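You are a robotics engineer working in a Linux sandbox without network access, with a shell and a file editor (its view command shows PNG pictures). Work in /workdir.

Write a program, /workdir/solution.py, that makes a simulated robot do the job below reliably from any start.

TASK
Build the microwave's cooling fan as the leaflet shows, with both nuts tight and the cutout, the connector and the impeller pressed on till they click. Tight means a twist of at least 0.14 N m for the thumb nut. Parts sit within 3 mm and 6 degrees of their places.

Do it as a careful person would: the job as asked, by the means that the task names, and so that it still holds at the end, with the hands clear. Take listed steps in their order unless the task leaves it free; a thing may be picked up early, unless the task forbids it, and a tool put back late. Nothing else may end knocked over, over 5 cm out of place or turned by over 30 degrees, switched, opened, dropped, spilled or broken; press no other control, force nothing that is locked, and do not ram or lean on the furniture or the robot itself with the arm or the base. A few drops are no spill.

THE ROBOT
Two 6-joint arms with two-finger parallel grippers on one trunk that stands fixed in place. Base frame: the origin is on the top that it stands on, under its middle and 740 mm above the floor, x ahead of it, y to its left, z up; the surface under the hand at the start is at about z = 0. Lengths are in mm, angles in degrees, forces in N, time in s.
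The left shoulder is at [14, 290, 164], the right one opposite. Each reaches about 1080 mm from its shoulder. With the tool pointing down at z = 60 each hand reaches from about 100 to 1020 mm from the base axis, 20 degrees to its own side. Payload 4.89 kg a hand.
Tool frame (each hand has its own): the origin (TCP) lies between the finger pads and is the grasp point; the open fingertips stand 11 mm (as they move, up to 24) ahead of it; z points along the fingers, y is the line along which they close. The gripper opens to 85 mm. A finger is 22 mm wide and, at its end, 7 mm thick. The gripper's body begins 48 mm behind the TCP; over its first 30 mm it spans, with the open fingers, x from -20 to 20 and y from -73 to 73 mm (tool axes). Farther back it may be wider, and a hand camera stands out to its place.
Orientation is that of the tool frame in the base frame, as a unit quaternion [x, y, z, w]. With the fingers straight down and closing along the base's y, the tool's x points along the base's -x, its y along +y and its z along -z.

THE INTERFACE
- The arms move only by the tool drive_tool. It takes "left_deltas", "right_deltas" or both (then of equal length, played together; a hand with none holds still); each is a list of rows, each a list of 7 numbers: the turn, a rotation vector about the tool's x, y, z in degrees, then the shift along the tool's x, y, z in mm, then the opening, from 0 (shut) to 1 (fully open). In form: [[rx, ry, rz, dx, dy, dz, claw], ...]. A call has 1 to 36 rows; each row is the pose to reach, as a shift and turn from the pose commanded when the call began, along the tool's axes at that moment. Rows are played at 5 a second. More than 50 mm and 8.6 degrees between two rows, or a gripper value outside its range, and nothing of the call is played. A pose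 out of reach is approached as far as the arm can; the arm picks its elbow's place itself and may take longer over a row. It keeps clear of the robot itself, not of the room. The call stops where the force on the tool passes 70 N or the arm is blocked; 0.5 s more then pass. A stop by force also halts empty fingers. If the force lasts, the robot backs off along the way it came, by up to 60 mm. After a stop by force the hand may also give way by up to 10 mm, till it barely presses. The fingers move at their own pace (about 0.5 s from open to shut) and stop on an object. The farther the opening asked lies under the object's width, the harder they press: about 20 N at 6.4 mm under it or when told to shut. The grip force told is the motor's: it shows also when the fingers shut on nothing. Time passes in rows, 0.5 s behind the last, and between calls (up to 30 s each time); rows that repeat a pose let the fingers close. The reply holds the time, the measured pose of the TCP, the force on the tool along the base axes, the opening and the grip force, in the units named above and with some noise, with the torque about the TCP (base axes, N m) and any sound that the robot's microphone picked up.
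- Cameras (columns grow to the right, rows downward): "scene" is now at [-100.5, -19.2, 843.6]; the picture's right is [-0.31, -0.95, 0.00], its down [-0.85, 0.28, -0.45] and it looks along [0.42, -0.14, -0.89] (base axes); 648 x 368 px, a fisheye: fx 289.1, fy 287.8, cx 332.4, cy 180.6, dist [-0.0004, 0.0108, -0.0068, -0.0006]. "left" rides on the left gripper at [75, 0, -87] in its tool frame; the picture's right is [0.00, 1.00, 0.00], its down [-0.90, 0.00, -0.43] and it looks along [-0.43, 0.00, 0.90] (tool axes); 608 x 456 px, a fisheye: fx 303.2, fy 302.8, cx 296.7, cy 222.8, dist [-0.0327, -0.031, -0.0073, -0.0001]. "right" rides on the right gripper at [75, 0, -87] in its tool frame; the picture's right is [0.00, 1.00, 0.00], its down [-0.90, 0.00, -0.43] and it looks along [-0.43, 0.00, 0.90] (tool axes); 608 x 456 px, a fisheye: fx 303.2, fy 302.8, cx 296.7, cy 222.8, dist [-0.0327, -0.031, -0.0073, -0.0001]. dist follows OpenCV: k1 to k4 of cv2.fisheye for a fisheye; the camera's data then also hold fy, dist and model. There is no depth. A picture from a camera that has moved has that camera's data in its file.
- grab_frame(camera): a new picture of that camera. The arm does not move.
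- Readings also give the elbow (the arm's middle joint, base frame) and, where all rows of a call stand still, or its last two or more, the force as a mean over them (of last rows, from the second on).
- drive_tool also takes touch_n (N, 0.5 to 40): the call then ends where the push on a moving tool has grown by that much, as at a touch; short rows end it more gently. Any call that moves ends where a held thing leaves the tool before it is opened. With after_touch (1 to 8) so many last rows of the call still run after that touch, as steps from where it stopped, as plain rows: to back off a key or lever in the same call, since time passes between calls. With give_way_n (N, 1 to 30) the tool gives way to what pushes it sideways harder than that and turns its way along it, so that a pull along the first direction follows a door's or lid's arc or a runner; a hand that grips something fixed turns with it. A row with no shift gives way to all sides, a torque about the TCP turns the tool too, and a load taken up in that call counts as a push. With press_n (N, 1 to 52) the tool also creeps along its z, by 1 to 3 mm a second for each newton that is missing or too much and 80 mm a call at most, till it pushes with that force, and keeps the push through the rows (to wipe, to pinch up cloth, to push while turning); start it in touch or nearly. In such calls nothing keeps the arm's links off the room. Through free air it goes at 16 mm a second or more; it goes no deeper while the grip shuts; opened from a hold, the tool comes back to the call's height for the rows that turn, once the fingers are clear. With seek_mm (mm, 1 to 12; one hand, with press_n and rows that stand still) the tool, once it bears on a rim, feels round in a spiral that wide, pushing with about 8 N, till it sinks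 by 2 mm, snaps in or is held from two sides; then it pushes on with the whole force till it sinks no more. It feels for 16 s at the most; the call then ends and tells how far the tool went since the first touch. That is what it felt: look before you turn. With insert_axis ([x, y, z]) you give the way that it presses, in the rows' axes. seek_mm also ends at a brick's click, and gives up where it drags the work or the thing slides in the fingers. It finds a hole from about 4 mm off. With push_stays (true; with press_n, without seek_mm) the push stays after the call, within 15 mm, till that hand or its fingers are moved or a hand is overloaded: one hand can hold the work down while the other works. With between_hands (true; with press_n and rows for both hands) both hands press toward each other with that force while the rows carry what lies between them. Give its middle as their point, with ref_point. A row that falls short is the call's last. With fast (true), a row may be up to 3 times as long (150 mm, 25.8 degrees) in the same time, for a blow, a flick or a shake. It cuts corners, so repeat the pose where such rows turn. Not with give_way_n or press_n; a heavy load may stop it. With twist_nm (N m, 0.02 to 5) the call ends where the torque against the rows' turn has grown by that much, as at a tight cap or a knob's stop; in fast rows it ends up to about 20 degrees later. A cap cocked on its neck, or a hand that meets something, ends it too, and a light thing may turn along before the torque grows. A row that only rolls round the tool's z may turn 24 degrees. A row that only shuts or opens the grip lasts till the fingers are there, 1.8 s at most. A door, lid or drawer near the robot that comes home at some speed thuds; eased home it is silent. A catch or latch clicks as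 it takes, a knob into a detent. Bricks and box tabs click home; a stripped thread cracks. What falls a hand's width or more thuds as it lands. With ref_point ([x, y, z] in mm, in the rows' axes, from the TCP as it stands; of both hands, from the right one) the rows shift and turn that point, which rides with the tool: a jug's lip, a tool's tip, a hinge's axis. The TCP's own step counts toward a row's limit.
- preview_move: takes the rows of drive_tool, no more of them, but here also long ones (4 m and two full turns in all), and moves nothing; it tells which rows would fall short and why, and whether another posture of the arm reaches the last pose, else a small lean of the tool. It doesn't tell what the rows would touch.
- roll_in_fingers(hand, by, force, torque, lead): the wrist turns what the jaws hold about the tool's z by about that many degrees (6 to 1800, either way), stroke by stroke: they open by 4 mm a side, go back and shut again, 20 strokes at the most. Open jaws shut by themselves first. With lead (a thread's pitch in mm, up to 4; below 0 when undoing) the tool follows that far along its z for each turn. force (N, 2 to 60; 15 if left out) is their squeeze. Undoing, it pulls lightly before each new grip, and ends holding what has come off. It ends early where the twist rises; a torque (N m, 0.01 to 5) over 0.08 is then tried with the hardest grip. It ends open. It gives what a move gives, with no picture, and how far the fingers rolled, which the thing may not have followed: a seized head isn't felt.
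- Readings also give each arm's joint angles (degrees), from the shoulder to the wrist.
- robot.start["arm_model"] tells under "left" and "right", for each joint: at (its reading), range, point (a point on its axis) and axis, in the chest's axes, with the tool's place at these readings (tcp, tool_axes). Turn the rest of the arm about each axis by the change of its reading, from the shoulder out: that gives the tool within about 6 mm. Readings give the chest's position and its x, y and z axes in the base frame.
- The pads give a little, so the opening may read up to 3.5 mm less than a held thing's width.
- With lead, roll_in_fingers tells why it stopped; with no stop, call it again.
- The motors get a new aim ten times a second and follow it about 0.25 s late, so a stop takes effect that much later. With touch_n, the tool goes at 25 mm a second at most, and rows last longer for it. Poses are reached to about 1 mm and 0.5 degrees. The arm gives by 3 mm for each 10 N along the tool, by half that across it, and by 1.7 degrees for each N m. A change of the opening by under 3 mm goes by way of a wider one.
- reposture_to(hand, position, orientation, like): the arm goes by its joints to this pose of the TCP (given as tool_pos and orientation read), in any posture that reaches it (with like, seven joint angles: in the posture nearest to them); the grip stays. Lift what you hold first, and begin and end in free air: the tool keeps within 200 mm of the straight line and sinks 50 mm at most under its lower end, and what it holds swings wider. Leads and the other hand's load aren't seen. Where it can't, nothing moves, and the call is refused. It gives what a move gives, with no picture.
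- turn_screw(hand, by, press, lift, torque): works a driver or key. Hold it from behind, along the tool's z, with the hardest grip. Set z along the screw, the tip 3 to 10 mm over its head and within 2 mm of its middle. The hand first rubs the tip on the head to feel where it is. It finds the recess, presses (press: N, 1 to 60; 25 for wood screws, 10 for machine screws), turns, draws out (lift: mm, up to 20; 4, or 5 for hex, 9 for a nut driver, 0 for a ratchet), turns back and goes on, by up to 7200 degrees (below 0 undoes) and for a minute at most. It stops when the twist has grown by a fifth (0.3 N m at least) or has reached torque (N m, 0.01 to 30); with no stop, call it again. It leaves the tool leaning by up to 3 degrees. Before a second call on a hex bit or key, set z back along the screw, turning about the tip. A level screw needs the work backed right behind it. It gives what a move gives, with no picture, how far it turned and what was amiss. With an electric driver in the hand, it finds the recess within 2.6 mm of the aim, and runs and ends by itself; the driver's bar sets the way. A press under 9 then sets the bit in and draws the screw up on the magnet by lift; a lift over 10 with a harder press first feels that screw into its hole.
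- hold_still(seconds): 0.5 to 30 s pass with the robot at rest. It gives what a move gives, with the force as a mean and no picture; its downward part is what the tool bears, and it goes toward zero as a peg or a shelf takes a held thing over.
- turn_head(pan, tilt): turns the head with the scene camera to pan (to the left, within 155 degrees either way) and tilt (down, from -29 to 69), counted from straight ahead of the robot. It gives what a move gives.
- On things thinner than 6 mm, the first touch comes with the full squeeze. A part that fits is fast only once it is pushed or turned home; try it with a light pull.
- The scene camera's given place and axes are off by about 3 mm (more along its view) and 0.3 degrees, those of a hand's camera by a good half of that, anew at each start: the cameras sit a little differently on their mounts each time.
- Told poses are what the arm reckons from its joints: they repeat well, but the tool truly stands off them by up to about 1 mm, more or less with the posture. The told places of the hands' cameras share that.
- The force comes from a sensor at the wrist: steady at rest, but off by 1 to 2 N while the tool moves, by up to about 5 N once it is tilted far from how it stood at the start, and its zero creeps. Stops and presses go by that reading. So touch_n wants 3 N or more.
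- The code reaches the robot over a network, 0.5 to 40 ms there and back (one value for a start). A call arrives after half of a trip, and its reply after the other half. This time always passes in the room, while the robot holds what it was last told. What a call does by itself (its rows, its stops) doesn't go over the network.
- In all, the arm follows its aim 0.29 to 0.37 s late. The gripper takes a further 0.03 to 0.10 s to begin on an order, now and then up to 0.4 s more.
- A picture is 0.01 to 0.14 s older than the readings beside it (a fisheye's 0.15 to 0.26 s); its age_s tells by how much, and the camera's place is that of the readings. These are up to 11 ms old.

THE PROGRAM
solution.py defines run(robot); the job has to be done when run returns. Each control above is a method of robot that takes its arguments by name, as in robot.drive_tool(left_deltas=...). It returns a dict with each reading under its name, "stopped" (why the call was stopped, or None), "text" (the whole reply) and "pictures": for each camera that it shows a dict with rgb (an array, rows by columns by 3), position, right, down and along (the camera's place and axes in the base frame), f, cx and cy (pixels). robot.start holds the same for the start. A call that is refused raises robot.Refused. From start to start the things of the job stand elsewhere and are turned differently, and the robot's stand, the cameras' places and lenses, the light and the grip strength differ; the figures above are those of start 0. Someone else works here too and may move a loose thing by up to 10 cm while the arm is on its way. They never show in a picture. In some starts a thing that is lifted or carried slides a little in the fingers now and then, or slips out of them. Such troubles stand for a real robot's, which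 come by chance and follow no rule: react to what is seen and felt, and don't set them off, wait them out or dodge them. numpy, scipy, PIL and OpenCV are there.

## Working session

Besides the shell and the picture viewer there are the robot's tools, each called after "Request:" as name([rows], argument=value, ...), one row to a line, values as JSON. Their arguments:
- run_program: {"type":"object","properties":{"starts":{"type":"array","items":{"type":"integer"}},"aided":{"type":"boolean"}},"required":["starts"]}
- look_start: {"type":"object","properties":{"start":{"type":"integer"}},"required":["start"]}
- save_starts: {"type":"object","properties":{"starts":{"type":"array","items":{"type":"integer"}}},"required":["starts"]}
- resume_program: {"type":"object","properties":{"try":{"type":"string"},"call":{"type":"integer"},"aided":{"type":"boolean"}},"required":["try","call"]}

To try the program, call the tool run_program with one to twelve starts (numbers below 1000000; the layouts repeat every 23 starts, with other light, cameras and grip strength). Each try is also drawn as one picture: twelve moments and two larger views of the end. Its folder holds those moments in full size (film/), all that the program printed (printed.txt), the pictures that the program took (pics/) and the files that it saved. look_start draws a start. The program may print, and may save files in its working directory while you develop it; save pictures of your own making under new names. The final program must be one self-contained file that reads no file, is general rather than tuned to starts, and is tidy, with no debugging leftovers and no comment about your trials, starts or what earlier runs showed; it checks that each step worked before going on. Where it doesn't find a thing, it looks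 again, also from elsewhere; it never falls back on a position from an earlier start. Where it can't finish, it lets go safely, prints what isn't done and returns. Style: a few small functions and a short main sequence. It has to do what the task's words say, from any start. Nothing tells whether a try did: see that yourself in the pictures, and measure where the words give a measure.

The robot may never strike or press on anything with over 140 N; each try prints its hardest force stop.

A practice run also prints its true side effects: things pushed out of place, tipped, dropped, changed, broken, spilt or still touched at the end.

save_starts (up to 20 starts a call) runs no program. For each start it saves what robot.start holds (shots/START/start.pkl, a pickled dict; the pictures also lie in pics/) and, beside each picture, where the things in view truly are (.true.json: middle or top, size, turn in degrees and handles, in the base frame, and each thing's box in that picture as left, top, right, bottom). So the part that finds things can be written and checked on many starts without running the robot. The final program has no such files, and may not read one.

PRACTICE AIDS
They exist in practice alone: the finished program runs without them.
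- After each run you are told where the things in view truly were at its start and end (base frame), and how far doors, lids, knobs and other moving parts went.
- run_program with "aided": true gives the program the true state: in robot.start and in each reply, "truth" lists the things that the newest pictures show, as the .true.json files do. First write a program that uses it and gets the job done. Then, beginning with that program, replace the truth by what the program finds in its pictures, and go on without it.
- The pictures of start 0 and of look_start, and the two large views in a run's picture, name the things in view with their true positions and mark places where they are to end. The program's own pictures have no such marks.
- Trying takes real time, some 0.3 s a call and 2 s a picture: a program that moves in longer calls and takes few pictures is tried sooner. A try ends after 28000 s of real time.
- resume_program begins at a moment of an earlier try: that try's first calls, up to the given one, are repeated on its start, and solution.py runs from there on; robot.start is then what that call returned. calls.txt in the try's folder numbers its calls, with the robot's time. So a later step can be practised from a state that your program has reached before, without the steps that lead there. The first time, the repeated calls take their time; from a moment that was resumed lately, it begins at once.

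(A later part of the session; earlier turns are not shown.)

```bash
cd /workdir; cat src/d_find.py src/e_hand.py
```

```text
# ---------------------------------------------------------------- finding things by their colours

CELL = 2.5
LEVELS = (0, 10, 20)  # the heights of the mat, of the wooden rests and of the base
TABLE = (-20, 700, -740, 700)


def colours(view):
    """For each pixel, how far it is of each colour, judged against the mat. What is not mat is THING."""
    shades = np.log(view.image + 8)
    pixels = np.stack(np.mgrid[:shades.shape[1]:6, :shades.shape[0]:6], -1).reshape(-1, 2)
    sample = read(shades, pixels[view.sees(pixels) & (view.rays(pixels)[:, 2] < -0.6)])
    green = 2 * sample[:, 1] - sample[:, 0] - sample[:, 2]
    red, light, blue = np.moveaxis(shades - np.median(sample[green > np.percentile(green, 90) - 0.1], 0), -1, 0)
    red, blue = red - light, blue - light

    def ramp(value, start, end):
        return np.clip((value - start) / (end - start), 0, 1)

    thing = np.max([ramp(red + blue, 0.04, 0.17), ramp(red, 0.08, 0.2), ramp(red, 0.03, 0.1) * ramp(light, 0.25, 0.45)], 0)
    plain = thing * ramp(red - blue, 0.35, 0.15)
    black = plain * ramp(light, -0.25, -0.55)
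    gold = ramp(blue, -0.2, -0.45) * thing
    ruby = ramp(red + blue, 0.35, 0.65)
    return np.dstack([thing, plain - black, black, gold, ruby, ramp(red, 0.2, 0.3) * (1 - ruby) * ramp(blue, -0.5, -0.35)])


class Map:
    """The colours that several views show at the points of a grid over the table, level by level."""

    def __init__(self, views, window=TABLE):
        self.views, self.colours = views, [(255 * colours(view)).astype(np.uint8) for view in views]
        self.masks = [cv2.erode(view.free, np.ones((13, 13))) for view in views]
        x, y = np.mgrid[window[0]:window[1]:CELL, window[2]:window[3]:CELL]
        self.grid, self.allowed, self.levels = np.dstack([x, y, 0 * x]), np.ones(x.shape, bool), {}

    def hide(self, cloud):
        """Leaves out the pixels that this cloud covers."""
        for view, mask in zip(self.views, self.masks):
            spots = np.zeros_like(mask)
            pixels = view.pixels(cloud).astype(int)
            pixels = pixels[((pixels >= 0) & (pixels < mask.shape[::-1])).all(1)]
            spots[pixels[:, 1], pixels[:, 0]] = 1
            size = int(2400 / np.percentile(norm(cloud - view.camera[:3, 3], axis=1), 20)) | 1
            mask[cv2.dilate(spots, np.ones((size, size))) > 0] = 0
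        self.levels = {}

    def level(self, z):
        """Each colour at this height, as a mean over the views that look down on it."""
        z = max(6 * round(z / 6), 6)
        if z not in self.levels:
            total, weights = np.zeros((*self.allowed.shape, 6), np.float32), np.full((*self.allowed.shape, 1), 1e-3)
            for view, image, mask in zip(self.views, self.colours, self.masks):
                x, y, height = view.camera[:3, 3] - (0, 0, z)
                steep = height / np.sqrt((self.grid[:, :1, 0] - x) ** 2 + (self.grid[:1, :, 1] - y) ** 2 + height ** 2) - 0.5
                for box in ndimage.find_objects((steep > 0) * 1):
                    pixels = view.pixels(self.grid[box] + (0, 0, z))
                    weight = read(mask, pixels, cv2.INTER_NEAREST) * (steep[box].clip(0) * 500 / height) ** 2
                    total[box] += read(image, pixels) * weight[..., None].astype(np.float32)
                    weights[box] += weight[..., None]
            self.levels[z] = np.pad(np.moveaxis(total / weights, 2, 0).astype(np.uint8), ((0, 0), (100, 100), (100, 100)))
        return self.levels[z]

    def mean(self, points, weights):
        """For each cell: the weighted colours at the points, shifted to that cell, on average."""
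        (rows, columns), sums = self.allowed.shape, np.zeros((len(weights), *self.allowed.shape), np.uint16)
        for (x, y, z), (total, colour) in itertools.product(points, list(zip(sums, weights))):
            i, j = 100 + round(x / CELL), 100 + round(y / CELL)
            total += self.level(z)[colour, i:i + rows, j:j + columns]
        return sum(total * np.float32(weight / 255 / max(len(points), 1)) for total, weight in zip(sums, weights.values()))

    def search(self, cloud, weights, yaws, count, red=np.zeros((0, 3))):
        """The best places and yaws for a cloud of these colours with bare mat or wood around it, as (score, pose)."""
        inside, outside = marks(cloud)
        terms = (inside, weights), (red, {RED: 1}), (outside, {THING: -0.3} if len(red) else {THING: -0.8, WOOD: 0.6})
        best, turn, found = np.full(self.allowed.shape, -9.0), np.zeros(self.allowed.shape), []
        for yaw in yaws:
            score = sum(self.mean(apply(pose(yaw=yaw), points), wanted) for points, wanted in terms)
            better = self.allowed & (score > best)
            best[better], turn[better] = score[better], yaw
        for _ in range(count):
            cell = np.unravel_index(best.argmax(), best.shape)
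            found.append((best[cell], pose(self.grid[cell], turn[cell])))
            best[norm(self.grid - self.grid[cell], axis=2) < 15] = -9
        return found

    def patches(self, colour, height):
        """Points at this height over all cells of this colour."""
        return self.grid[self.mean([(0, 0, 6)], {colour: 1}) > 0.6] + (0, 0, height)


def spread_out(points, count):
    """So many of the points, each as far as may be from the others."""
    picked, gaps = [], norm(points - points.mean(0), axis=1)
    for _ in range(count):
        picked.append(points[gaps.argmax()])
        gaps = np.minimum(gaps, norm(points - picked[-1], axis=1)) if len(picked) > 1 else norm(points - picked[0], axis=1)
    return np.array(picked)


def marks(cloud):
    """Some points a little within the cloud, and some a little beside it."""
    tree, flat = KDTree(cloud), KDTree(cloud[:, :2])
    inside = np.array([cloud[near].mean(0) for near in tree.query_ball_point(spread_out(cloud, 32), 8)])
    around = np.vstack([inside + 14 * unit(angle) for angle in range(0, 360, 30)])
    return inside, spread_out(around[flat.query(around[:, :2])[0] > 7], 32)


def nearest(views, T, count=3):
    """The views that show the pose best."""
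    seeing = [view for view in views if view.sees(view.pixels(T[None, :3, 3]))[0]]
    return sorted(seeing, key=lambda view: norm(view.camera[:3, 3] - T[:3, 3]))[:count]


def settle(kind, T, views):
    """Fits a part that lies close to the pose T to the views; returns the pose and the share of edges met."""
    shape = kind.shape
    if kind.large or tilt_of(T) > 45:
        return max((fit(shape, T, views, (4, 4, 4, 5, 5, 5), (*wide, 4, 3, 2, 1.5, 1.5), pivot=pose(shape.middle))
                    for wide in ((), (12, 9, 6))), key=lambda pair: pair[1])
    T, share = fit(shape, T, views, (3, 3, 0, 0, 0, 10 * bool(kind.period)), (4, 3, 2, 1.5))
    return T, share - 0.003 * T[2, 3]


def best_fit(kind, T, views):
    """Finds a part within some mm of the pose T, however it is turned; returns the pose and the share of edges met."""
    views, shape = nearest(views, T), kind.shape
    if not views:
        return T, 0.0
    middle = pose(apply(T, shape.middle))
    turns = [pose(yaw=yaw) for yaw in np.arange(0, kind.period or 1, kind.stride)]
    poses = [middle @ turn @ inv(middle) @ T if kind.period == 360 else T @ turn for turn in turns]
    if tilt_of(T) > 45:
        poses = [middle @ pose(yaw=yaw) @ inv(middle) @ start for start in poses[::3] for yaw in (-8, 0, 8, 172, 180, 188)]
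    elif not kind.large:
        poses = [shifted(start, z=level - T[2, 3]) for start in poses for level in LEVELS]
    return max((settle(kind, start, views) for start in [T, *scan(shape, poses, views, 10)]), key=lambda pair: pair[1])


def candidates(kind, chart, wanted):
    """Parts of this kind that the chart may show; the search ends once as many as are wanted are beyond doubt."""
    guesses, found = [], []
    for rest in kind.rests:
        period = kind.period if tilt_of(rest) < 45 else 360
        yaws = np.arange(0, period or 1, max(kind.stride, 6))
        guesses += [(score, T @ rest) for score, T in
                    chart.search(apply(rest, kind.shape.cloud), kind.colours, yaws, wanted + 8, apply(rest, kind.red))]
    for score, T in sorted(guesses, key=lambda guess: -guess[0]):
        if score > 0.2 and sum(part.score > 1.4 for part in distinct(found)) < wanted:
            T, share = best_fit(kind, T, chart.views)
            found.append(Part(kind, T, min(score, 0.7) + share))
    return found


def distinct(parts):
    """The surest part at each place, the surest of all first."""
    kept = []
    for part in sorted(parts, key=lambda part: -part.score):
        if all(norm(other.middle - part.middle) > 13 for other in kept):
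            kept.append(part)
    return kept


def identify(chart, wanted, fixture):
    """Finds the wanted parts ({kind: how many}) in the chart: the large ones first, and then what the others hid."""
    found, small = [], [cutout, nut, connector, bush, spacer]
    for kinds, least in zip([[impeller], [stator], [shroud], [bridge], [rotor], small, [bridge, rotor, *small]], [1.1] * 6 + [1]):
        if shroud in kinds:
            chart.hide(fixture)
        for part in distinct([part for kind in kinds if wanted[kind] for part in candidates(kind, chart, wanted[kind])]):
            if part.score > least and wanted[part.kind]:
                wanted[part.kind] -= 1
                found.append(part)
                chart.hide(part.cloud)
    return found


def fit_base(T, views):
    """Finds the bolted base within some mm of the pose T; returns the pose and the share of edges met."""
    starts = scan(BASE, [T @ pose(yaw=yaw) for yaw in range(-4, 5)], views, 14)
    return max((fit(BASE, start, views, (3, 3, 3, 0, 0, 2), (4, 3, 2)) for start in starts), key=lambda pair: pair[1])


def fit_mount(T, views):
    """From views all round the base: its pose, the correction of the camera's mount, and the share of edges met."""
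    seen, before = [fit_base(T, [view])[0] for view in views], views[0].camera
    T = pose(np.mean(seen, 0)[:3, 3] * (1, 1, 0), np.median([yaw_of(S) for S in seen]))
    shift = np.mean([(T - S)[:3, 3] @ view.camera[:3, :3] for S, view in zip(seen, views)], 0)
    for view in views:
        view.camera = view.camera @ pose(shift)
    T, share = fit(BASE, T, views, (3, 3, 0, 0, 0, 1, 2, 2, 2, 0.25, 0.25, 0.25), (4, 3, 2, 2, 1.5, 1.5))
    return T, inv(before) @ views[0].camera, share


def find_fixture(views):
    chart = Map(views, (120, 480, -420, 420))
    guesses = chart.search(FIXTURE.cloud[FIXTURE.cloud[:, 2] < 25], {GREY: 1, BLACK: 1}, np.arange(-42, 43, 3), 2)
    return max((fit_base(T, nearest(views, T)) for _, T in guesses), key=lambda pair: pair[1])


def find_leaflet(views):
    """The pose of the leaflet's lower edge, which lies beyond the base."""
    chart = Map(views)
    chart.allowed = abs(chart.grid[..., 0] - 510) < 100
    T = chart.search(LEAFLET.cloud[LEAFLET.cloud[:, 2] < 40], {THING: 1}, np.arange(-30, 31, 2), 1)[0][1]
    return scan(LEAFLET_EDGE, [T @ pose(yaw=yaw) for yaw in np.arange(-2, 2.1, 0.5)], views, 28, 1)[0]


# ---------------------------------------------------------------- room to move

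BODY = [(-42, 42, -42, 42, -190, -80), (40, 100, -28, 28, -120, -66), (-60, 60, -60, 60, -305, -180)]
MARGINS = (1, 2, 4, 8, 14)


def skin(box, step):
    """Points all over the faces of a box."""
    grid = np.stack(np.meshgrid(*(np.linspace(a, b, int((b - a) / step) + 2) for a, b in zip(box[::2], box[1::2]))), -1)
    return grid[((grid == box[::2]) | (grid == box[1::2])).any(-1)]


@functools.lru_cache(None)
def hand_points(opening):
    """Points on the fingertips, and on the rest of the hand, in the tool frame."""
    boxes = gripper_boxes(opening)
    return (np.vstack([skin(box, 3.5) for box in boxes[:4]]),
            np.vstack([skin(box, 8) for box in boxes[4:]] + [skin(box, 14) for box in BODY]))


def placed(poses, points):
    """The points at each of the poses."""
    poses = np.array(poses)
    return points @ poses[:, :3, :3].transpose(0, 2, 1) + poses[:, None, :3, 3]


class Relief:
    """The heights of what stands on the table, in cells of 1 mm, grown sideways by each of the margins."""

    def __init__(self, points):
        heights = np.zeros((TABLE[1] - TABLE[0], TABLE[3] - TABLE[2]), np.int16)
        self.last = np.array(heights.shape) - 1
        np.maximum.at(heights, self.cells(points), points[:, 2].round().astype(np.int16))
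        self.grown = {}
        for margin, more in zip(MARGINS, np.diff(MARGINS, prepend=0)):
            disc = cv2.getStructuringElement(cv2.MORPH_ELLIPSE, (2 * more + 1,) * 2)
            heights = self.grown[margin] = cv2.dilate(heights, disc)

    def cells(self, points):
        return tuple(np.rint(points[..., k] - TABLE[2 * k]).astype(int).clip(0, self.last[k]) for k in (0, 1))

    def depth(self, points, margin, floor=0):
        """How deep the points lie under the relief at the worst."""
        return (np.maximum(self.grown[margin][self.cells(points)], floor) - points[..., 2]).max(-1)

    def room(self, tools, opening):
        """For each tool pose: the widest margin that the hand keeps there, or 0 if it does not fit."""
        tips, rest = (placed(tools, points) for points in hand_points(round(opening)))
        return np.max([margin * ((self.depth(tips, margin) < -0.4) & (self.depth(rest, wider) < -4))
                       for margin, wider in zip(MARGINS, (4, 8, 14, 14))], 0)


# ---------------------------------------------------------------- the hands

OFFSET = 133.3  # how far the wrist stands to the side of the plane in which an arm folds
WRIST = (0, 0, -242)  # the wrist's centre in the tool frame
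SHOULDER = np.array([(x, y, 160 - np.sqrt(62 ** 2 - x * x)) for x in range(-60, 61, 8) for y in range(80, 205, 8)])


class Trouble(Exception):
    """A step did not work out."""


def line(A, B, step=42.0):
    """Poses from A to B along a straight line, no farther apart than a row may be."""
    shift, turn = B[:3, 3] - A[:3, 3], turn_of(inv(A) @ B)
    count = int(max(norm(shift) / step, norm(turn) / 8.2)) + 1
    return [shifted(A @ pose(turn=turn * k / count), *(shift * k / count)) for k in range(1, count + 1)]


def through(poses, step=48.0):
    return [T for A, B in zip(poses, poses[1:]) for T in line(A, B, step)]


def thinned(poses, count):
    return poses[::-1][::(len(poses) - 1) // count + 1][::-1]


class Hand:
    """One arm with its gripper and its camera. The pose of its load is kept in the tool frame."""

    def __init__(self, robot, name):
        self.robot, self.name = robot, name
        self.side = 1 if name == "left" else -1
        self.foot = np.array(robot.start["arm_model"][name]["point"][0][:2])
        self.home = self.tool_at([35 * self.side, 560, 640, 0, 0, 0, 0])
        self.mount = np.eye(4)
        self.base = self.load = None
        self.clicked = False
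        self.note(robot.start)
        self.aim = self.opening

    def note(self, reply):
        turn = Rotation.from_quat(reply[self.name + "_orientation"]).as_rotvec(degrees=True)
        self.tool = pose(reply[self.name + "_tool_pos"], turn=turn)
        self.opening = reply[self.name + "_opening"]
        self.clicked |= any(sound in str(reply.get("heard")) for sound in ("snap", "click"))
        return reply

    def rows(self, poses):
        deltas = [inv(self.tool) @ T for T in poses]
        claw = np.clip(self.aim / 85, 0, 1)
        return np.array([[*turn_of(D), *D[:3, 3], claw] for D in deltas])

    def drive(self, poses, opening=None, **options):
        """Plays the poses; tells whether the hand got through them all."""
        self.aim = self.aim if opening is None else opening
        for k in range(0, len(poses), 36):
            rows = self.rows(poses[k:k + 36]).tolist()
            reply = self.note(self.robot.drive_tool(**{self.name + "_deltas": rows}, **options))
            if reply["stopped"] or "out of reach" in reply["text"]:
                return False
        return True

    def move(self, goal, step=42.0, **options):
        return self.drive(line(self.tool, goal, step), **options)

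    def grip(self, opening):
        self.drive([self.tool] * 2, opening)

    def press(self, force, **options):
        """Pushes straight down, however the tool leans."""
        self.drive([self.tool] * 3, press_n=force, insert_axis=(-self.tool[2, :3]).tolist(), **options)

    def can_reach(self, poses):
        rows = self.rows(thinned(poses, 36))
        for last, turn in zip(rows[:, :3], rows[1:, :3]):
            if norm(turn - last) > 180:
                turn *= 1 - 360 / norm(turn)
        return "every row is in reach" in self.robot.preview_move(**{self.name + "_deltas": rows.tolist()})["text"]

    def look(self):
        self.note(self.robot.hold_still(seconds=0.5))
        return View(self.robot.grab_frame(camera=self.name)["pictures"][self.name], self.mount, self.tool, self.opening)

    def stance(self, T):
        """A tool pose as the arm's heading, the wrist's reach and height, its roll, and the tool's lean."""
        x, y, z = apply(T, WRIST) - (*self.foot, 0)
        reach = np.sqrt(max(x * x + y * y - OFFSET ** 2, 1))
        heading = np.degrees(np.arctan2(y, x) + self.side * np.arctan2(OFFSET, reach))
        heading = wrap(heading - 30 * self.side) + 30 * self.side
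        yaw = yaw_of(T)
        return np.array([heading, reach, z, wrap(yaw - heading), *turn_of(pose(yaw=-yaw) @ T @ DOWN)])

    def tool_at(self, stance):
        heading, reach, z, roll, *lean = stance
        wrist = (*self.foot, z) + reach * unit(heading) + OFFSET * unit(heading - 90 * self.side)
        return pose(wrist, heading + roll) @ pose(turn=lean) @ DOWN @ inv(pose(WRIST))

    def sweep(self, A, B):
        """Poses from A to B that swing round the arm's foot and keep the wrist off its stops."""
        a, b = self.stance(A), self.stance(B)
        fine = [self.tool_at(a + f * (b - a)) for f in np.linspace(0, 1, 9)]
        steps = [inv(P) @ Q for P, Q in zip(fine, fine[1:])]
        count = int(8 * max(max(norm(D[:3, 3]) / 40, norm(turn_of(D)) / 7.8) for D in steps)) + 1
        return [self.tool_at(a + k / count * (b - a)) for k in range(count + 1)]

    def shoulder_clears(self, heading, relief):
        """Whether the shoulder's housing passes over everything as the arm turns to this heading."""
        turns = [pose((*self.foot, 0), yaw) for yaw in np.linspace(0, heading, 6)]
        return relief.depth(placed(turns, SHOULDER * (1, -self.side, 1)), 4).max() < 0

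    def gap(self, T):
        """How far the fingertips, fully open, would stand from the axis of the arm's foot."""
        return norm(apply(T, [(0, 47, 5), (0, -47, 5)])[:, :2] - self.foot, axis=1).min()

    def up(self, T):
        """The way to rise by 1 mm: straight up, but back along the tool where the arm's foot is near."""
        return np.r_[T[:2, 2] / T[2, 2] * np.clip((170 - self.gap(T)) / 30, 0, 1), 1]

    def raised(self, poses, relief, floor=20):
        """The poses, raised till the hand and its load pass well over everything."""
        points = [*hand_points(round(self.aim)), *hand_points(round(self.opening))] + ([self.load.cloud] if self.load else [])
        for _ in range(2):
            lifts = (relief.depth(placed(poses, np.vstack(points)), 14, floor) + 18).clip(0)
            poses = [shifted(T, *(lift * self.up(T))) for T, lift in zip(poses, ndimage.maximum_filter1d(lifts, 3))]
        return poses

    def above(self, T, relief):
        return self.raised([T], relief)[0]

    def route(self, start, goal, relief):
        """Poses that rise from the start, swing over the goal and sink to it. An empty hand goes high on a long way."""
        floor = 105 if norm(goal[:2, 3] - start[:2, 3]) > 80 and not self.load else 20
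        return through([start, *self.raised(self.sweep(start, goal), relief, floor), goal])

    def travel(self, goal, relief):
        """Goes over everything to the goal; the fingers change their opening only once they are clear."""
        aim = self.aim
        if not self.load and abs(aim - self.opening) > 4:
            self.move(self.above(self.tool, relief), opening=self.opening)
        self.aim = aim
        arrived = self.drive(self.route(self.tool, goal, relief))
        self.check_load()
        if not arrived:
            raise Trouble(f"the {self.name} arm did not get through")

    def look_from(self, goal, relief):
        self.travel(self.above(goal, relief), relief)
        return self.look()

    def check_load(self):
        if self.load and self.opening < 0.55 * self.load.width:
            lost, self.load = self.load, None
            raise Lost(Part(lost.kind, self.tool @ lost.T), "has slipped from the fingers")

    def let_go(self, width):
        """Opens the fingers a little wider than this and draws them up."""
        self.grip(min(width + 7, 85))
        self.load = None
        self.drive(line(self.tool, shifted(self.tool, z=20), 7))


class Lost(Trouble):
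    """A part is no longer where it was thought to be."""

    def __init__(self, part, what):
        super().__init__(f"a {part.kind.name} {what}")
        self.part = part
```

```bash
cd /workdir; cat src/f_plan.py src/g_bench.py
```

```text
# ---------------------------------------------------------------- choosing a grasp

Plan = collections.namedtuple("Plan", "cost hand part hold width opening pick seat")


def grasp(point, yaw, width, lean):
    """The tool's pose in the part's frame. A leaning finger takes the part with its lower corner."""
    aside = 7 * np.clip(lean / 30, -1, 1)
    lift = (11 - abs(aside)) * abs(np.sin(np.radians(lean)))
    return (shifted(pose(point, yaw), z=lift) @ pose(turn=(0, lean, 0)) @ pose((-aside, 0, 0))
            @ DOWN @ pose((0, 0, -fingertip(width))))


def strain(hand, tool):
    """What it costs the arm to stand at this pose; infinite if it cannot."""
    _, reach, _, roll, *lean = hand.stance(tool)
    gap = hand.gap(tool)
    if tool[2, 2] > -0.45 or norm(tool[:2, 3] - hand.foot * (1, -1)) < 320 or gap < 106 or not 200 < reach < 800 or abs(roll) > 160:
        return np.inf
    return abs(roll) / 100 + norm(lean) / 5 + max(reach - 450, 0) / 50 + max(250 - reach, 0) / 10 + max(130 - gap, 0) / 2


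def rated(hand, places, hold, opening, relief):
    """Those of a part's poses at which the hand can hold it so, the best first: cost, the wrist's turn, pose."""
    places = [(cost, hand.stance(T @ hold), T) for T in places if (cost := strain(hand, T @ hold)) < np.inf]
    rooms = relief.room([T @ hold for *_, T in places], opening) if places else []
    good = [(cost + 16 / room, stance[0] + stance[3], T) for room, (cost, stance, T) in zip(rooms, places)
            if room and hand.shoulder_clears(stance[0], relief)]
    return sorted(good, key=lambda entry: entry[0])


def plans(hand, part, seats, relief, exact):
    """Ways for the hand to take the part and to set it on one of the seats, as far as the relief leaves room."""
    found, kind = [], part.kind
    for (point, yaw, width, cost, rough), lean in itertools.product(kind.grips, (0, 15, -15, 30, -30, 45, -45)):
        if exact and (rough or abs(lean) > kind.lean):
            continue
        hold, places = grasp(point, yaw, width, lean), [part.T @ spin for spin in kind.spins]
        openings = [min((rough or width) + spare, 85) for spare in (13, 6)]
        picks = [(price + extra + 15 * part.failures(T @ hold), turn, T @ hold, opening)
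                 for opening, extra in zip(openings, (0, 6)) for price, turn, T in rated(hand, places, hold, opening, relief)]
        puts = rated(hand, [seat @ spin for seat in seats for spin in kind.spins], hold, width + 7, relief) if picks else []
        for price, turn, pick, opening in picks if puts else []:
            more, seat = min(((more + abs(end - turn) / 90, T) for more, end, T in puts), key=lambda pair: pair[0])
            found.append(Plan(cost + price + more, hand, part, hold, width, opening, pick, seat))
    return found


def alike(a, b):
    turn = inv(a.pick) @ b.pick
    return a.hand is b.hand and a.part is b.part and turn[2, 2] > 0.985 and turn[0, 0] > 0.7


def lookouts(plan, relief):
    """Two poses on the way to a part from which the hand's camera sees it."""
    roll = plan.hand.stance(plan.pick)[3]
    return [plan.hand.above(plan.pick @ pose((0, 0, -back), turn), relief) for back, turn in ((60, np.copysign(60, roll)), (25, 0))]


def feasible(plan, relief):
    """Whether the arm can follow the plan, with some reach to spare."""
    hand, (far, near) = plan.hand, lookouts(plan, relief)
    inward = (*hand.foot, 0) - plan.pick[:3, 3] * (1, 1, 0)
    spare = shifted(plan.pick, *(4 * inward / norm(inward) - (0, 0, 2)))
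    there, back = hand.route(hand.tool, far, relief), hand.route(plan.pick, plan.seat @ plan.hold, relief)
    return hand.can_reach(thinned(there, 16) + [near, plan.pick, spare] + thinned(back, 16))
# ---------------------------------------------------------------- what is known of the table

# Places from which the left hand surveys the table (x, y, z, yaw); the right hand's are their mirror images.
SURVEYS = [[(330, 590, 280, 100), (420, 400, 260, 0), (420, 110, 260, 0), (220, 110, 260, 10), (270, 240, 260, 100)],
           [(330, 600, 300, 20), (400, 300, 260, 90), (400, 40, 260, 90), (210, 70, 260, 90), (290, 280, 260, -20)]]


class Bench:
    """The hands, the base and the leaflet, the loose and the built parts, and whatever else lies about."""

    def __init__(self, robot):
        self.hands = [Hand(robot, "left"), Hand(robot, "right")]
        self.surveys = itertools.cycle(SURVEYS)
        self.base = self.leaflet = self.covered = None
        self.loose, self.built, self.fixed, self.clutter = [], [], [], []

    def relief(self, without=None, clutter=True, axis=None):
        """What the hand has to keep clear of, but for one part, and for a stud or shaft that runs along the axis."""
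        parts = [part.cloud for part in self.loose + self.built if part is not without]
        points = np.vstack([np.zeros((1, 3)), *self.fixed, *parts, *self.clutter * clutter])
        return Relief(points if axis is None else points[norm(points[:, :2] - axis[:2, 3], axis=1) > 4])

    def park(self, hand):
        if norm(hand.tool[:3, 3] - hand.home[:3, 3]) > 20:
            hand.travel(hand.home, self.relief())

    def use(self, hand):
        """Gets the other arm out of this hand's way."""
        self.park(self.hands[hand is self.hands[0]])
        return hand

    def views_from(self, hand, poses):
        self.use(hand).aim, relief = 85, self.relief()
        return [hand.look_from(T, relief) for T in poses]

    def survey(self):
        """Each hand's views of its half of the table, from other places than the last time."""
        places = next(self.surveys)
        return [self.views_from(hand, [pose((x, y * hand.side, z), yaw * hand.side) @ DOWN for x, y, z, yaw in places])
                for hand in self.hands]

    def calibrate(self, hand):
        """Looks at the base from four sides, to learn where it is and how the hand's camera sits."""
        x, y, _ = self.base[:3, 3]
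        heading = hand.stance(pose((x, y, 0)) @ DOWN)[0]
        views = self.views_from(hand, [pose((x, y, z), heading + roll) @ DOWN
                                       for roll, z in ((135, 165), (45, 185), (-45, 165), (-135, 185))])
        hand.base, correction, share = fit_mount(self.base, views)
        hand.mount = hand.mount @ correction
        return share > 0.55

    def get_ready(self):
        """Finds the base, the leaflet and the parts."""
        for _ in range(3):
            rounds = self.survey()
            (self.base, share), self.leaflet = find_fixture(sum(rounds, [])), find_leaflet(sum(rounds, []))
            self.fixed = [apply(self.base, FIXTURE.cloud), apply(self.leaflet, LEAFLET.cloud)]
            if share > 0.3 and all(self.calibrate(hand) for hand in self.hands[::-1]):
                self.base = self.hands[0].base
                self.fixed[0] = apply(self.base, FIXTURE.cloud)
                return self.take_stock(rounds)
        raise Trouble("the base was not found")

    def chart(self, views, window=TABLE):
        """A map of these views, without the things that are known to stand there."""
        chart = Map(views, window)
        behind, aside, _ = np.moveaxis(apply(inv(self.leaflet), chart.grid), -1, 0)
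        chart.allowed = ((behind < 0) | (abs(aside) > 225)) & (abs(chart.grid - (310, -15, 0)) < (310, 665, 1)).all(-1)
        for cloud in [self.fixed[1]] + [post.cloud for post in POSTS] + [part.cloud for part in self.built + self.loose]:
            chart.hide(cloud)
        return chart

    def missing(self):
        known = collections.Counter(part.kind for part in self.loose + self.built)
        return {kind: kind.count - known[kind] for kind in KINDS}

    def take_stock(self, rounds):
        """Finds all loose parts anew in the views of a survey."""
        for hand, views in zip(self.hands, rounds):
            for view in views:
                view.camera = view.told @ hand.mount
        self.loose = []
        chart = self.chart(sum(rounds, []))
        self.covered = chart.patches(THING, 0)
        self.loose = identify(chart, self.missing(), self.fixed[0])
        self.clutter = [chart.patches(THING, 5), chart.patches(WOOD, 11)]

    def search_near(self, point):
        """Looks round this point for the parts that are missing."""
        hand = self.hands[int(point[1] < 0)]
        heading, reach, *_ = hand.stance(pose(point) @ DOWN)
        poses = [hand.tool_at([heading, np.clip(reach, 260, 420), 480, roll, 0, 0, 0]) for roll in (70, 0, -70)]
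        chart = self.chart(self.views_from(hand, poses), np.repeat(point[:2], 2) + (-180, 180, -180, 180))
        self.loose += identify(chart, self.missing(), self.fixed[0])

    def free_seats(self, part):
        """Poses in which the part could rest on bare mat, well within reach and not far from where it is."""
        spots = np.mgrid[220:461:20, -360:361:20, :1].reshape(3, -1).T
        taken = np.vstack([self.covered, *self.fixed] + [other.cloud for other in self.loose])
        gaps = KDTree(taken[:, :2]).query(spots[:, :2])[0] - part.kind.shape.size / 2
        reaches = norm(abs(spots[:, :2]) - self.hands[0].foot, axis=1)
        costs = 10 * (55 - gaps).clip(0) + 5 * (310 - reaches).clip(0) + norm(spots - part.middle, axis=1)
        yaws = range(0, part.kind.period or 1, 30)
        rest = part.kind.rests[0]
        return [pose(spots[costs.argmin()], yaw) @ pose(-apply(rest, part.kind.shape.middle) * (1, 1, 0)) @ rest for yaw in yaws]
```

```bash
cd /workdir; cat src/h_work.py; cat dev2.py
```

```text
# ---------------------------------------------------------------- taking a part


def choose(bench, parts, seats, exact):
    """The best plan for taking one of the parts to one of the seats that an arm can follow, if there is any."""
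    relief, refused = bench.relief(), []
    for clutter in (True, False):
        options = [plan for part in parts for room in [bench.relief(part, clutter, seats[0])]
                   for hand in bench.hands for plan in plans(hand, part, seats, room, exact)]
        for plan in sorted(options, key=lambda plan: plan.cost):
            if len(refused) < 20 and not any(alike(plan, other) for other in refused):
                bench.use(plan.hand).aim = plan.opening
                if feasible(plan, relief):
                    return plan
                refused.append(plan)
    return None


def inspect(bench, plan):
    """Looks at the part twice on the way to it and corrects its pose; returns how that has changed."""
    hand, part, relief = plan.hand, plan.part, bench.relief()
    views = [hand.look_from(T, relief) for T in lookouts(plan, relief)]
    T, _ = best_fit(part.kind, part.T, views)
    if share_met(part.kind.shape, T, views[1]) < 0.4:
        bench.loose.remove(part)
        raise Lost(part, "is not where it was")
    T = min((T @ spin for spin in part.kind.spins), key=lambda new: norm(turn_of(inv(new) @ part.T)))
    change, part.T = T @ inv(part.T), T
    return change


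def grab(bench, plan, pick):
    """Goes down over the part, shuts the fingers on it and lifts it a little."""
    hand, part, near = plan.hand, plan.part, pick @ pose((0, 0, -25))
    hand.move(shifted(near, *(max(hand.tool[2, 3] - near[2, 3], 0) * hand.up(near))))
    hand.drive(through([hand.tool, near, pick], 5), touch_n=6)
    if norm(hand.tool[:3, 3] - pick[:3, 3]) < 2.5:
        hand.grip(0)
        if abs(hand.opening - plan.width + 0.3) < min(2, plan.width / 2):
            hand.load = Part(part.kind, inv(hand.tool) @ pick @ inv(plan.hold), width=plan.width)
            bench.loose.remove(part)
            hand.move(shifted(hand.tool, *(15 * hand.up(hand.tool))), step=8)
            return hand.check_load()
        hand.grip(plan.opening)
    hand.move(near, step=8)
    part.failed.append(pick)
    raise Trouble(f"the fingers did not get hold of a {part.kind.name}")


def take(bench, parts, seats, exact):
    """Picks up one of the parts so that it can go on one of the seats; returns the plan, or None if there is none."""
    for _ in range(3):
        plan = choose(bench, parts, seats, exact)
        if plan is None:
            return None
        pick = inspect(bench, plan) @ plan.pick
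        if norm(turn_of(inv(plan.pick) @ pick)) < 12 and bench.relief(plan.part, False).room([pick], plan.opening)[0]:
            grab(bench, plan, pick)
            return plan
    raise Trouble(f"no sure grasp was found for a {parts[0].kind.name}")


# ---------------------------------------------------------------- moving a part aside

def lower(hand, seat, below=3):
    """Lets the load down till it touches; returns how high it then stands over its seat."""
    if hand.move(shifted(seat, z=-below) @ inv(hand.load.T), step=4, touch_n=5):
        hand.press(4)
    hand.check_load()
    return height(hand, seat)


def height(hand, seat):
    return (inv(seat) @ hand.tool @ hand.load.T)[2, 3]


def set_down(bench, hand):
    """Sets the load down on a free spot."""
    load, relief = hand.load, bench.relief()
    seats = [seat @ spin for seat in bench.free_seats(Part(load.kind, hand.tool @ load.T)) for spin in load.kind.spins]
    for _, _, seat in rated(hand, seats, inv(load.T), load.width + 7, relief):
        if hand.can_reach(hand.route(hand.tool, seat @ inv(load.T), relief)):
            hand.travel(shifted(seat, z=15) @ inv(load.T), relief)
            lower(hand, seat, 8)
            bench.loose.append(Part(load.kind, seat))
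            return hand.let_go(load.width)
    raise Trouble(f"there is no free spot for a {load.kind.name}")


def move_aside(bench, part):
    """Moves the part to a free spot; tells whether that could be done."""
    plan = take(bench, [part], bench.free_seats(part), exact=False)
    if plan:
        set_down(bench, plan.hand)
        bench.loose[-1].moved = True
    return bool(plan)


def gap_between(part, cloud):
    return KDTree(cloud[:, :2]).query(part.cloud[:, :2])[0].min()


def make_way(bench, part):
    """Frees a part that cannot go straight to its seat: moves it aside, or else a neighbour."""
    near = [other for other in bench.loose if not other.moved and gap_between(other, part.cloud) < 50]
    if not any(move_aside(bench, other) for other in sorted(near, key=lambda other: norm(other.middle - part.middle))):
        bench.loose.remove(part)
        raise Lost(part, "cannot be reached")


def clear_base(bench):
    """Moves aside whatever lies where the fan is to stand."""
    for part in [part for part in bench.loose if gap_between(part, apply(bench.base, STATOR.cloud)) < 16]:
        make_way(bench, part)


def search(bench, kind, round_):
    """Looks over the whole table for a missing part; if it stays missing, also under the large ones."""
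    bench.take_stock(bench.survey())
    lids = [part for part in bench.loose if part.kind in (stator, impeller)]
    if lids and not any(part.kind is kind for part in bench.loose):
        lid = lids[round_ % len(lids)]
        place = lid.middle
        if move_aside(bench, lid):
            bench.search_near(place)


# ---------------------------------------------------------------- fitting a part

def fit_load(hand, view, slide):
    """Fits the load to the view as if it had slid down by so much; returns how likely that is, the share met, the pose."""
    load, start = hand.load, shifted(hand.tool @ hand.load.T, z=-slide)
    pivot = inv(load.T) @ pose((0, 0, fingertip(hand.opening) - 4))
    T, share = fit(load.kind.shape, start, [view], (1.5, 1, 0.1, 0.5, 1, 2 * bool(load.kind.period)), pivot=pivot)
    sideways = (inv(start @ pivot) @ T @ pivot)[0, 3]
    return share - 0.04 * sideways ** 2 - 0.12 * bool(slide), share, T


def sight(bench, hand):
    """Measures the load and the base in one picture."""
    view, load = hand.look(), hand.load
    _, share, T = max((fit_load(hand, view, slide) for slide in range(0, 11, 2)), key=lambda entry: entry[0])
    if share < 0.3:
        raise Trouble(f"a {load.kind.name} has slid in the fingers")
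    load.T = inv(hand.tool) @ T
    covers = [(part.kind.shape, part.T) for part in bench.built + [Part(load.kind, T)] if part.kind.large]
    return fit(BASE, hand.base, [view], (1, 1, 0, 0, 0, 0.3), (3, 2, 1.5), covers)[0]


def insert(bench, hand, step, seat):
    """Carries the load over its seat (given in the base's frame) and lets it down, feeling for the way in."""
    hand.travel(shifted(hand.base @ seat, z=step.entry + 12) @ inv(hand.load.T), bench.relief())
    for _ in range(3):
        goal = sight(bench, hand) @ seat
        above = min(height(hand, goal) - 6, step.entry + 4)
        for _ in range(2):
            hand.move(shifted(goal, z=above) @ inv(hand.load.T), touch_n=8)
        lower(hand, goal)
        for options in ({}, {"seek_mm": 4}):
            if height(hand, goal) > 2.5 and not hand.clicked:
                hand.press(7, **options)
                hand.check_load()
        if height(hand, goal) < 2.5 or hand.clicked:
            return
        hand.move(shifted(hand.tool, z=12), step=5)
    raise Trouble(f"{step.name} does not go on")


def click(hand):
    """Presses the load on till it clicks."""
    for force in (15, 22, 26):
        if not hand.clicked:
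            hand.press(force)
    if not hand.clicked:
        raise Trouble(f"the {hand.load.kind.name} has not clicked")


def roll_to(hand, roll, opening, **options):
    """Rolls the tool about its own axis to this roll of the wrist; tells whether it got there."""
    turn = hand.stance(hand.tool)[3] - roll
    count = int(abs(turn) / 23.5) + 1
    return hand.drive([hand.tool] + [hand.tool @ pose(yaw=turn * k / count) for k in range(count + 1)], opening, **options)


def twist(hand, torque, by):
    """Tightens the nut between the fingers, which begin and end clear of the shaft; tells whether the torque was reached."""
    roll = wrap(yaw_of(hand.base) + 125 - hand.stance(hand.tool)[0] - 40, 180) + 40
    roll_to(hand, roll, NUT_OPEN)
    reply = hand.note(hand.robot.roll_in_fingers(hand=hand.name, by=by, force=30, torque=torque))
    return "torque" in str(reply["stopped"])


NUT_OPEN, NUT_SHUT, PITCH = 27, 16.5, 0.8


def tighten(hand):
    """Runs the nut down its stud, stroke by stroke, and tightens it."""
    axis, turned = hand.tool @ hand.load.T, 0
    heading, level = hand.stance(hand.tool)[0], hand.tool[2, 3]
    for _ in range(16):
        start = hand.stance(hand.tool)[3]
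        free = roll_to(hand, -150, NUT_SHUT, twist_nm=0.07)
        hand.check_load()
        turned += start - hand.stance(hand.tool)[3]
        if not free and turned > 1400 and (twist(hand, 0.17, 70) or twist(hand, 0.17, 70)):
            twist(hand, 0.22, 40)
            return
        roll_to(hand, 150, NUT_OPEN)
        hand.move(pose((*axis[:2, 3], level - min(PITCH * turned / 360, 5)), heading + 150) @ DOWN)
    loose = Part(nut, axis)
    hand.let_go(hand.load.width)
    raise Lost(loose, "does not get tight")


def confirm(bench, hand, part):
    """Tells whether a picture shows the part on its seat; if not, the hand looks from two more sides."""
    covers = [(other.kind.shape, other.T) for other in bench.built if other is not part]
    for roll in (None, 50, -50):
        if roll:
            hand.aim = 85
            T = pose(part.middle + (0, 0, 40), hand.stance(hand.tool)[0] + roll) @ DOWN
            hand.travel(hand.above(T, bench.relief()), bench.relief())
        if fit(part.kind.shape, part.T, [hand.look()], (1.5, 1.5, 0, 0, 0, 1), (4, 3, 2, 1.5), covers)[1] > 0.46:
            return True
    return False


# ---------------------------------------------------------------- the leaflet's steps

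# Each step: its name, the part, its seat in the base's frame, the height over the seat at which the part
# meets its guide, and what makes it fast.
Step = collections.namedtuple("Step", "name kind seat entry fasten", defaults=[None])
STEPS = [Step("the lower bridge", bridge, (0, 0, 20), 63),
         Step("the lower bush", bush, (0, 0, 23), 5),
         Step("the lower left spacer", spacer, (0, 30, 28), 55),
         Step("the lower right spacer", spacer, (0, -30, 28), 55),
         Step("the stator", stator, (0, 0, 40), 43),
         Step("the rotor", rotor, (0, 0, 22), 18),
         Step("the upper left spacer", spacer, (0, 30, 56), 27),
         Step("the upper right spacer", spacer, (0, -30, 56), 27),
         Step("the upper bridge", bridge, (0, 0, 68), 30),
         Step("the upper bush", bush, (0, 0, 71), 27),
         Step("the left thumb nut", nut, (0, 30, 81), 2, tighten),
         Step("the right thumb nut", nut, (0, -30, 81), 2, tighten),
         Step("the connector", connector, (41, -11.5, 64), 4, click),
         Step("the cutout", cutout, (41, 11.5, 64), 4, click),
         Step("the impeller", impeller, (0, 0, 86), 12, click),
         Step("the shroud", shroud, (0, 0, 20), 100)]


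def attempt(bench, step, round_):
    """One go at a step, or at what has to be done first; tells whether the step is now done."""
    clear_base(bench)
    parts = [part for part in bench.loose if part.kind is step.kind]
    if not parts:
        return search(bench, step.kind, round_)
    plan = take(bench, parts, [bench.base @ pose(step.seat)], exact=True)
    if plan is None:
        return make_way(bench, parts[round_ % len(parts)])
    hand, seat = plan.hand, inv(bench.base) @ plan.seat
    hand.clicked = False
    insert(bench, hand, step, seat)
    if step.fasten:
        step.fasten(hand)
    hand.let_go(plan.width)
    part = Part(step.kind, shifted(hand.base @ seat, z=-5 * (step.fasten is tighten)))
    bench.built.append(part)
    if not confirm(bench, hand, part):
        raise Lost(bench.built.pop(), "is not on its seat")
    return True


def recover(bench, trouble, anew):
    """Frees the hands and looks for a part that went astray, or at the whole table anew."""
    print(f"{trouble}; trying again")
    for hand in bench.hands:
        if hand.load:
            set_down(bench, hand)
    if anew:
        bench.take_stock(bench.survey())
    elif isinstance(trouble, Lost):
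        bench.search_near(trouble.part.middle)


def assemble(bench, step):
    trouble = None
    for round_ in range(10):
        try:
            if trouble:
                recover(bench, trouble, anew=round_ % 3 == 0)
            trouble = None
            if attempt(bench, step, round_):
                return
        except Trouble as new:
            trouble = new
    raise trouble or Trouble(f"no {step.kind.name} could be taken")


def withdraw(bench):
    """Sets down what is still held and takes the hands clear."""
    for hand in bench.hands:
        with contextlib.suppress(Trouble, hand.robot.Refused):
            if hand.load:
                set_down(bench, hand)
        with contextlib.suppress(Trouble, hand.robot.Refused):
            bench.park(hand)


def run(robot):
    bench, steps = Bench(robot), list(STEPS)
    try:
        bench.get_ready()
        while steps:
            assemble(bench, steps[0])
            print(f"{steps.pop(0).name} is on")
    except (Trouble, robot.Refused) as trouble:
        print(f"Stopped: {trouble}. Not done: {', '.join(step.name for step in steps)}.")
    withdraw(bench)
# ---- development wrapper
import traceback, re
_log=open('log.txt','w',buffering=1); _R=[None]
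def L(*a): print(f'{_R[0].n:4d} {_R[0].t:5.0f}',*a,file=_log)
class Spy2:
    def __init__(s,r,n=0): s.r=r; s.start=r.start; s.Refused=r.Refused; s.n=n; s.t=r.start['time']; s.truth=r.start.get('truth',[]); s.last={}; s.seen=[]; s.pv=collections.Counter()
    def __getattr__(s,k):
        def f(**kw):
            if s.t>1500: raise RuntimeError('too long')
            rep=getattr(s.r,k)(**kw); s.n+=1; s.t=rep.get('time',s.t); s.last=rep
            if 'truth' in rep and k=='grab_frame': s.truth=rep['truth']; s.seen=s.seen[-9:]+[s.truth]
            e=extra(rep) if k not in('grab_frame','preview_move') else ''
            if k=='preview_move' and 'every row' not in rep['text']:
                m=re.search(r'(left|right) hand would.*?\(row (\d+): ([^;(]*)',rep['text']); s.pv[m.group(1)[0]+':'+m.group(3)[-12:] if m else rep['text'][:80]]+=1
            elif s.pv: L('   PV',dict(s.pv)); s.pv.clear()
            for a,b in (("; the commanded pose now lies on the row's line, as far along as the tool got",''),('the force on the tool changed by as much as was asked','touch'),('; the commanded pose is now the measured one',''),('it sank and bears again, or is held from two sides','sank'),('tool went since the first touch','went')): e=e.replace(a,b)
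            if e and not (e.endswith('touch') and '/' not in e and kw.get('touch_n')==5): L('   >',e[:300])
            return rep
        return f
def tru(part):
    c=[t for t in _R[0].truth if t['name']==part.kind.name]
    if not c: return ''
    m=middle_of(part); t=min(c,key=lambda t:norm(np.array(t['centre'])-m))
    return f"true-est {(t['centre']-m).round(1)} tilt {t['tilt']}"+(f" dyaw {wrap(t['yaw']+90-yaw_of(part.T),part.kind.period):.0f}" if part.kind.period else '')
def p3(T): return f"{T[:3,3].round(1)} y{yaw_of(T):.0f} t{tilt_of(T@DOWN if T[2,2]<-.3 else T):.1f}"
def wrapf(name,after=None,before=None,owner=None):
    f=getattr(owner,name) if owner else globals()[name]
    def g(*a,**k):
        t0=time.process_time(); b=before(*a,**k) if before else None
        r=f(*a,**k)
        if after: after(r,b,time.process_time()-t0,*a,**k)
        return r
    setattr(owner,name,g) if owner else globals().__setitem__(name,g)
_views=[]
wrapf('look',lambda r,b,dt,h:(_views.append(r),_views.__delitem__(slice(0,-4))),owner=Hand)
_vi=View.__init__
def _vi2(s,picture,mount=np.eye(4),tool=None,opening=0): _vi(s,picture,mount,tool,opening); s.src=(picture,mount,tool,opening)
View.__init__=_vi2
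def keep(tag,*o): os.makedirs('kept',exist_ok=True); pickle.dump(o,open(f'kept/{_R[0].n:04d}_{tag}.pkl','wb'))
def pp(parts): return [(p.kind.name,p.T) for p in parts]
wrapf('calibrate',lambda r,b,dt,s,h:(L('cal',h.name,r,'%.2f'%np.mean([share_met(BASE,h.base,v) for v in _views[-4:]]),p3(h.base),h.mount[:3,3].round(1),turn_of(h.mount).round(2)),keep('cal',[v.src for v in _views[-4:]],s.base)),owner=Bench)
wrapf('survey',lambda r,b,dt,s:keep('survey',[[v.src for v in vs] for vs in r],_R[0].seen),owner=Bench)
def _stock(r,b,dt,s,rounds):
    L('stock %.0fs'%dt,' '.join(f'{p.kind.name.split()[-1]}({p.middle[0]:.0f},{p.middle[1]:.0f},{p.T[2,3]:.0f},t{tilt_of(p.T):.0f}|{p.score:.2f})' for p in s.loose),'MISSING',[k.name for k,n in s.missing().items() if n])
    keep('stock',[[v.src for v in vs] for vs in rounds],[h.mount for h in s.hands],s.base,s.leaflet,pp(s.built))
wrapf('take_stock',_stock,owner=Bench)
def _near(r,b,dt,s,point):
    L('near',np.round(point),[(p.kind.name,p3(p.T),round(p.score,2),tru(p)) for p in s.loose[b:]],'TRUTH',[(t['name'],t['centre'],t.get('tilt')) for t in _R[0].truth if t['name'] in BYNAME and s.missing()[BYNAME[t['name']]]+sum(p.kind.name==t['name'] for p in s.loose[b:]) and norm(np.array(t['centre'])-point)<260])
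    keep('near',[v.src for v in _views[-3:]],point,s.base,s.leaflet,pp(s.built),pp(s.loose[:b]),_R[0].truth)
wrapf('search_near',_near,lambda s,p:len(s.loose),owner=Bench)
wrapf('choose',lambda r,b,dt,*a:L('plan %.0fs'%dt,*(['none'] if r is None else [r.part.kind.name,'%.1f'%r.cost,r.hand.name,'w',r.width,r.opening,p3(r.pick),'|',p3(r.seat@r.hold)])))
_insp=inspect
def inspect(bench,plan):
    T0=plan.part.T
    try: return _insp(bench,plan)
    finally:
        p=plan.part; L('seen',p3(p.T),'d',(p.T-T0)[:3,3].round(1),'sh %.2f %.2f'%tuple(share_met(p.kind.shape,p.T,v) for v in _views[-2:]),tru(p))
        show('seen',p.kind.shape,p.T,_views[-2:],200); keep('seen',[v.src for v in _views[-2:]],p.kind.name,T0,_R[0].truth)
wrapf('grip',lambda r,b,dt,h,o:L('shut',h.opening,p3(h.tool)) if o==0 else None,owner=Hand)
wrapf('grab',lambda r,b,dt,bench,plan,pick:None)
def _sight(r,b,dt,bench,h):
    p=Part(h.load.kind,h.tool@h.load.T); L('sight','d',(h.load.T-b)[:3,3].round(1),turn_of(h.load.T@inv(b)).round(1),'sh %.2f'%share_met(p.kind.shape,p.T,_views[-1]),'base',(r-h.base)[:2,3].round(1),tru(p))
    show('held',p.kind.shape,p.T,_views[-1:],200); keep('held',_views[-1].src,p.kind.name,b,h.base,pp(bench.built),_R[0].truth)
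wrapf('sight',_sight,lambda bench,h:h.load.T)
wrapf('lower',lambda r,b,dt,h,seat,below=3:L('lower',(inv(seat)@h.tool@h.load.T)[:3,3].round(1)))
wrapf('press',lambda r,b,dt,h,f,**k:L('press',f,h.tool[:3,3]-b,_R[0].last[h.name+'_wrist_force'],_R[0].last.get('heard')),lambda h,f,**k:h.tool[:3,3],owner=Hand)
wrapf('set_down',lambda r,b,dt,bench,h:L('setdown',bench.loose[-1].kind.name,p3(bench.loose[-1].T)))
def _conf(r,b,dt,bench,h,p):
    T,q=fit(p.kind.shape,p.T,_views[-1:],(1.5,1.5,0,0,0,1),(4,3,2,1.5),[(o.kind.shape,o.T) for o in bench.built[:-1]])
    L('confirm',r,'%.2f'%q,(T-p.T)[:2,3].round(1),tru(p)); show('put',p.kind.shape,p.T,_views[-1:],200); keep('put',_views[-1].src,p.kind.name,p.T,h.base,pp(bench.built[:-1]),_R[0].truth)
wrapf('confirm',_conf)
wrapf('feasible',lambda r,b,dt,p,rel:print(int(r),p.hand.name[0],p.part.kind.name.split()[-1],p.pick[:3,3].round(),p.hand.stance(p.pick).round(),'' if r else re.sub(r'(\d+, )+','',extra(_R[0].last))[24:110],file=_pv))
_pv=open('pv.txt','w',buffering=1); _T0=time.time(); cv2.setNumThreads(1)
def _rec(bench,t,anew): L('TROUBLE',t)
wrapf('recover',None,_rec)
def _asm(bench,step):
    L('=====',step.name)
    pickle.dump((STEPS.index(step),[(h.mount,h.base) for h in bench.hands],bench.base,bench.leaflet,bench.covered,bench.fixed,bench.clutter,pp(bench.loose),pp(bench.built)),open(f'st_{_R[0].n}.pkl','wb'))
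wrapf('assemble',None,_asm)
_run=run
def print(*a,**k):
    import builtins
    if 'file' in k: builtins.print(*a,**k)
    elif not str(a[0]).endswith('is on') and 'trying again' not in str(a[0]): builtins.print(*a,**k); L(*a)
def run(robot):
    global STEPS
    if robot.start['time']>.5:
        d,n=open('/workdir/resume.txt').read().split(); _R[0]=Spy2(robot,int(n))
        k,hs,*st,loose,built=pickle.load(open(f'/workdir/runs/{d}/st_{n}.pkl','rb')); ALL=STEPS
        def ready(b):
            for h,x in zip(b.hands,hs): h.mount,h.base=x
            b.base,b.leaflet,b.covered,b.fixed,b.clutter=st; b.loose,b.built=[[Part(BYNAME[n],T) for n,T in l] for l in (loose,built)]
        Bench.get_ready=ready; _a=assemble
        globals()['assemble']=lambda bench,step:_a(bench,step) if k<=STEPS.index(step)<END else None
    else:
        _R[0]=Spy2(robot); _a=assemble
        globals()['assemble']=lambda bench,step:_a(bench,step) if STEPS.index(step)<END else None
    try: _run(_R[0])
    except Exception: L(traceback.format_exc()); raise
    L('END')
END=99
```

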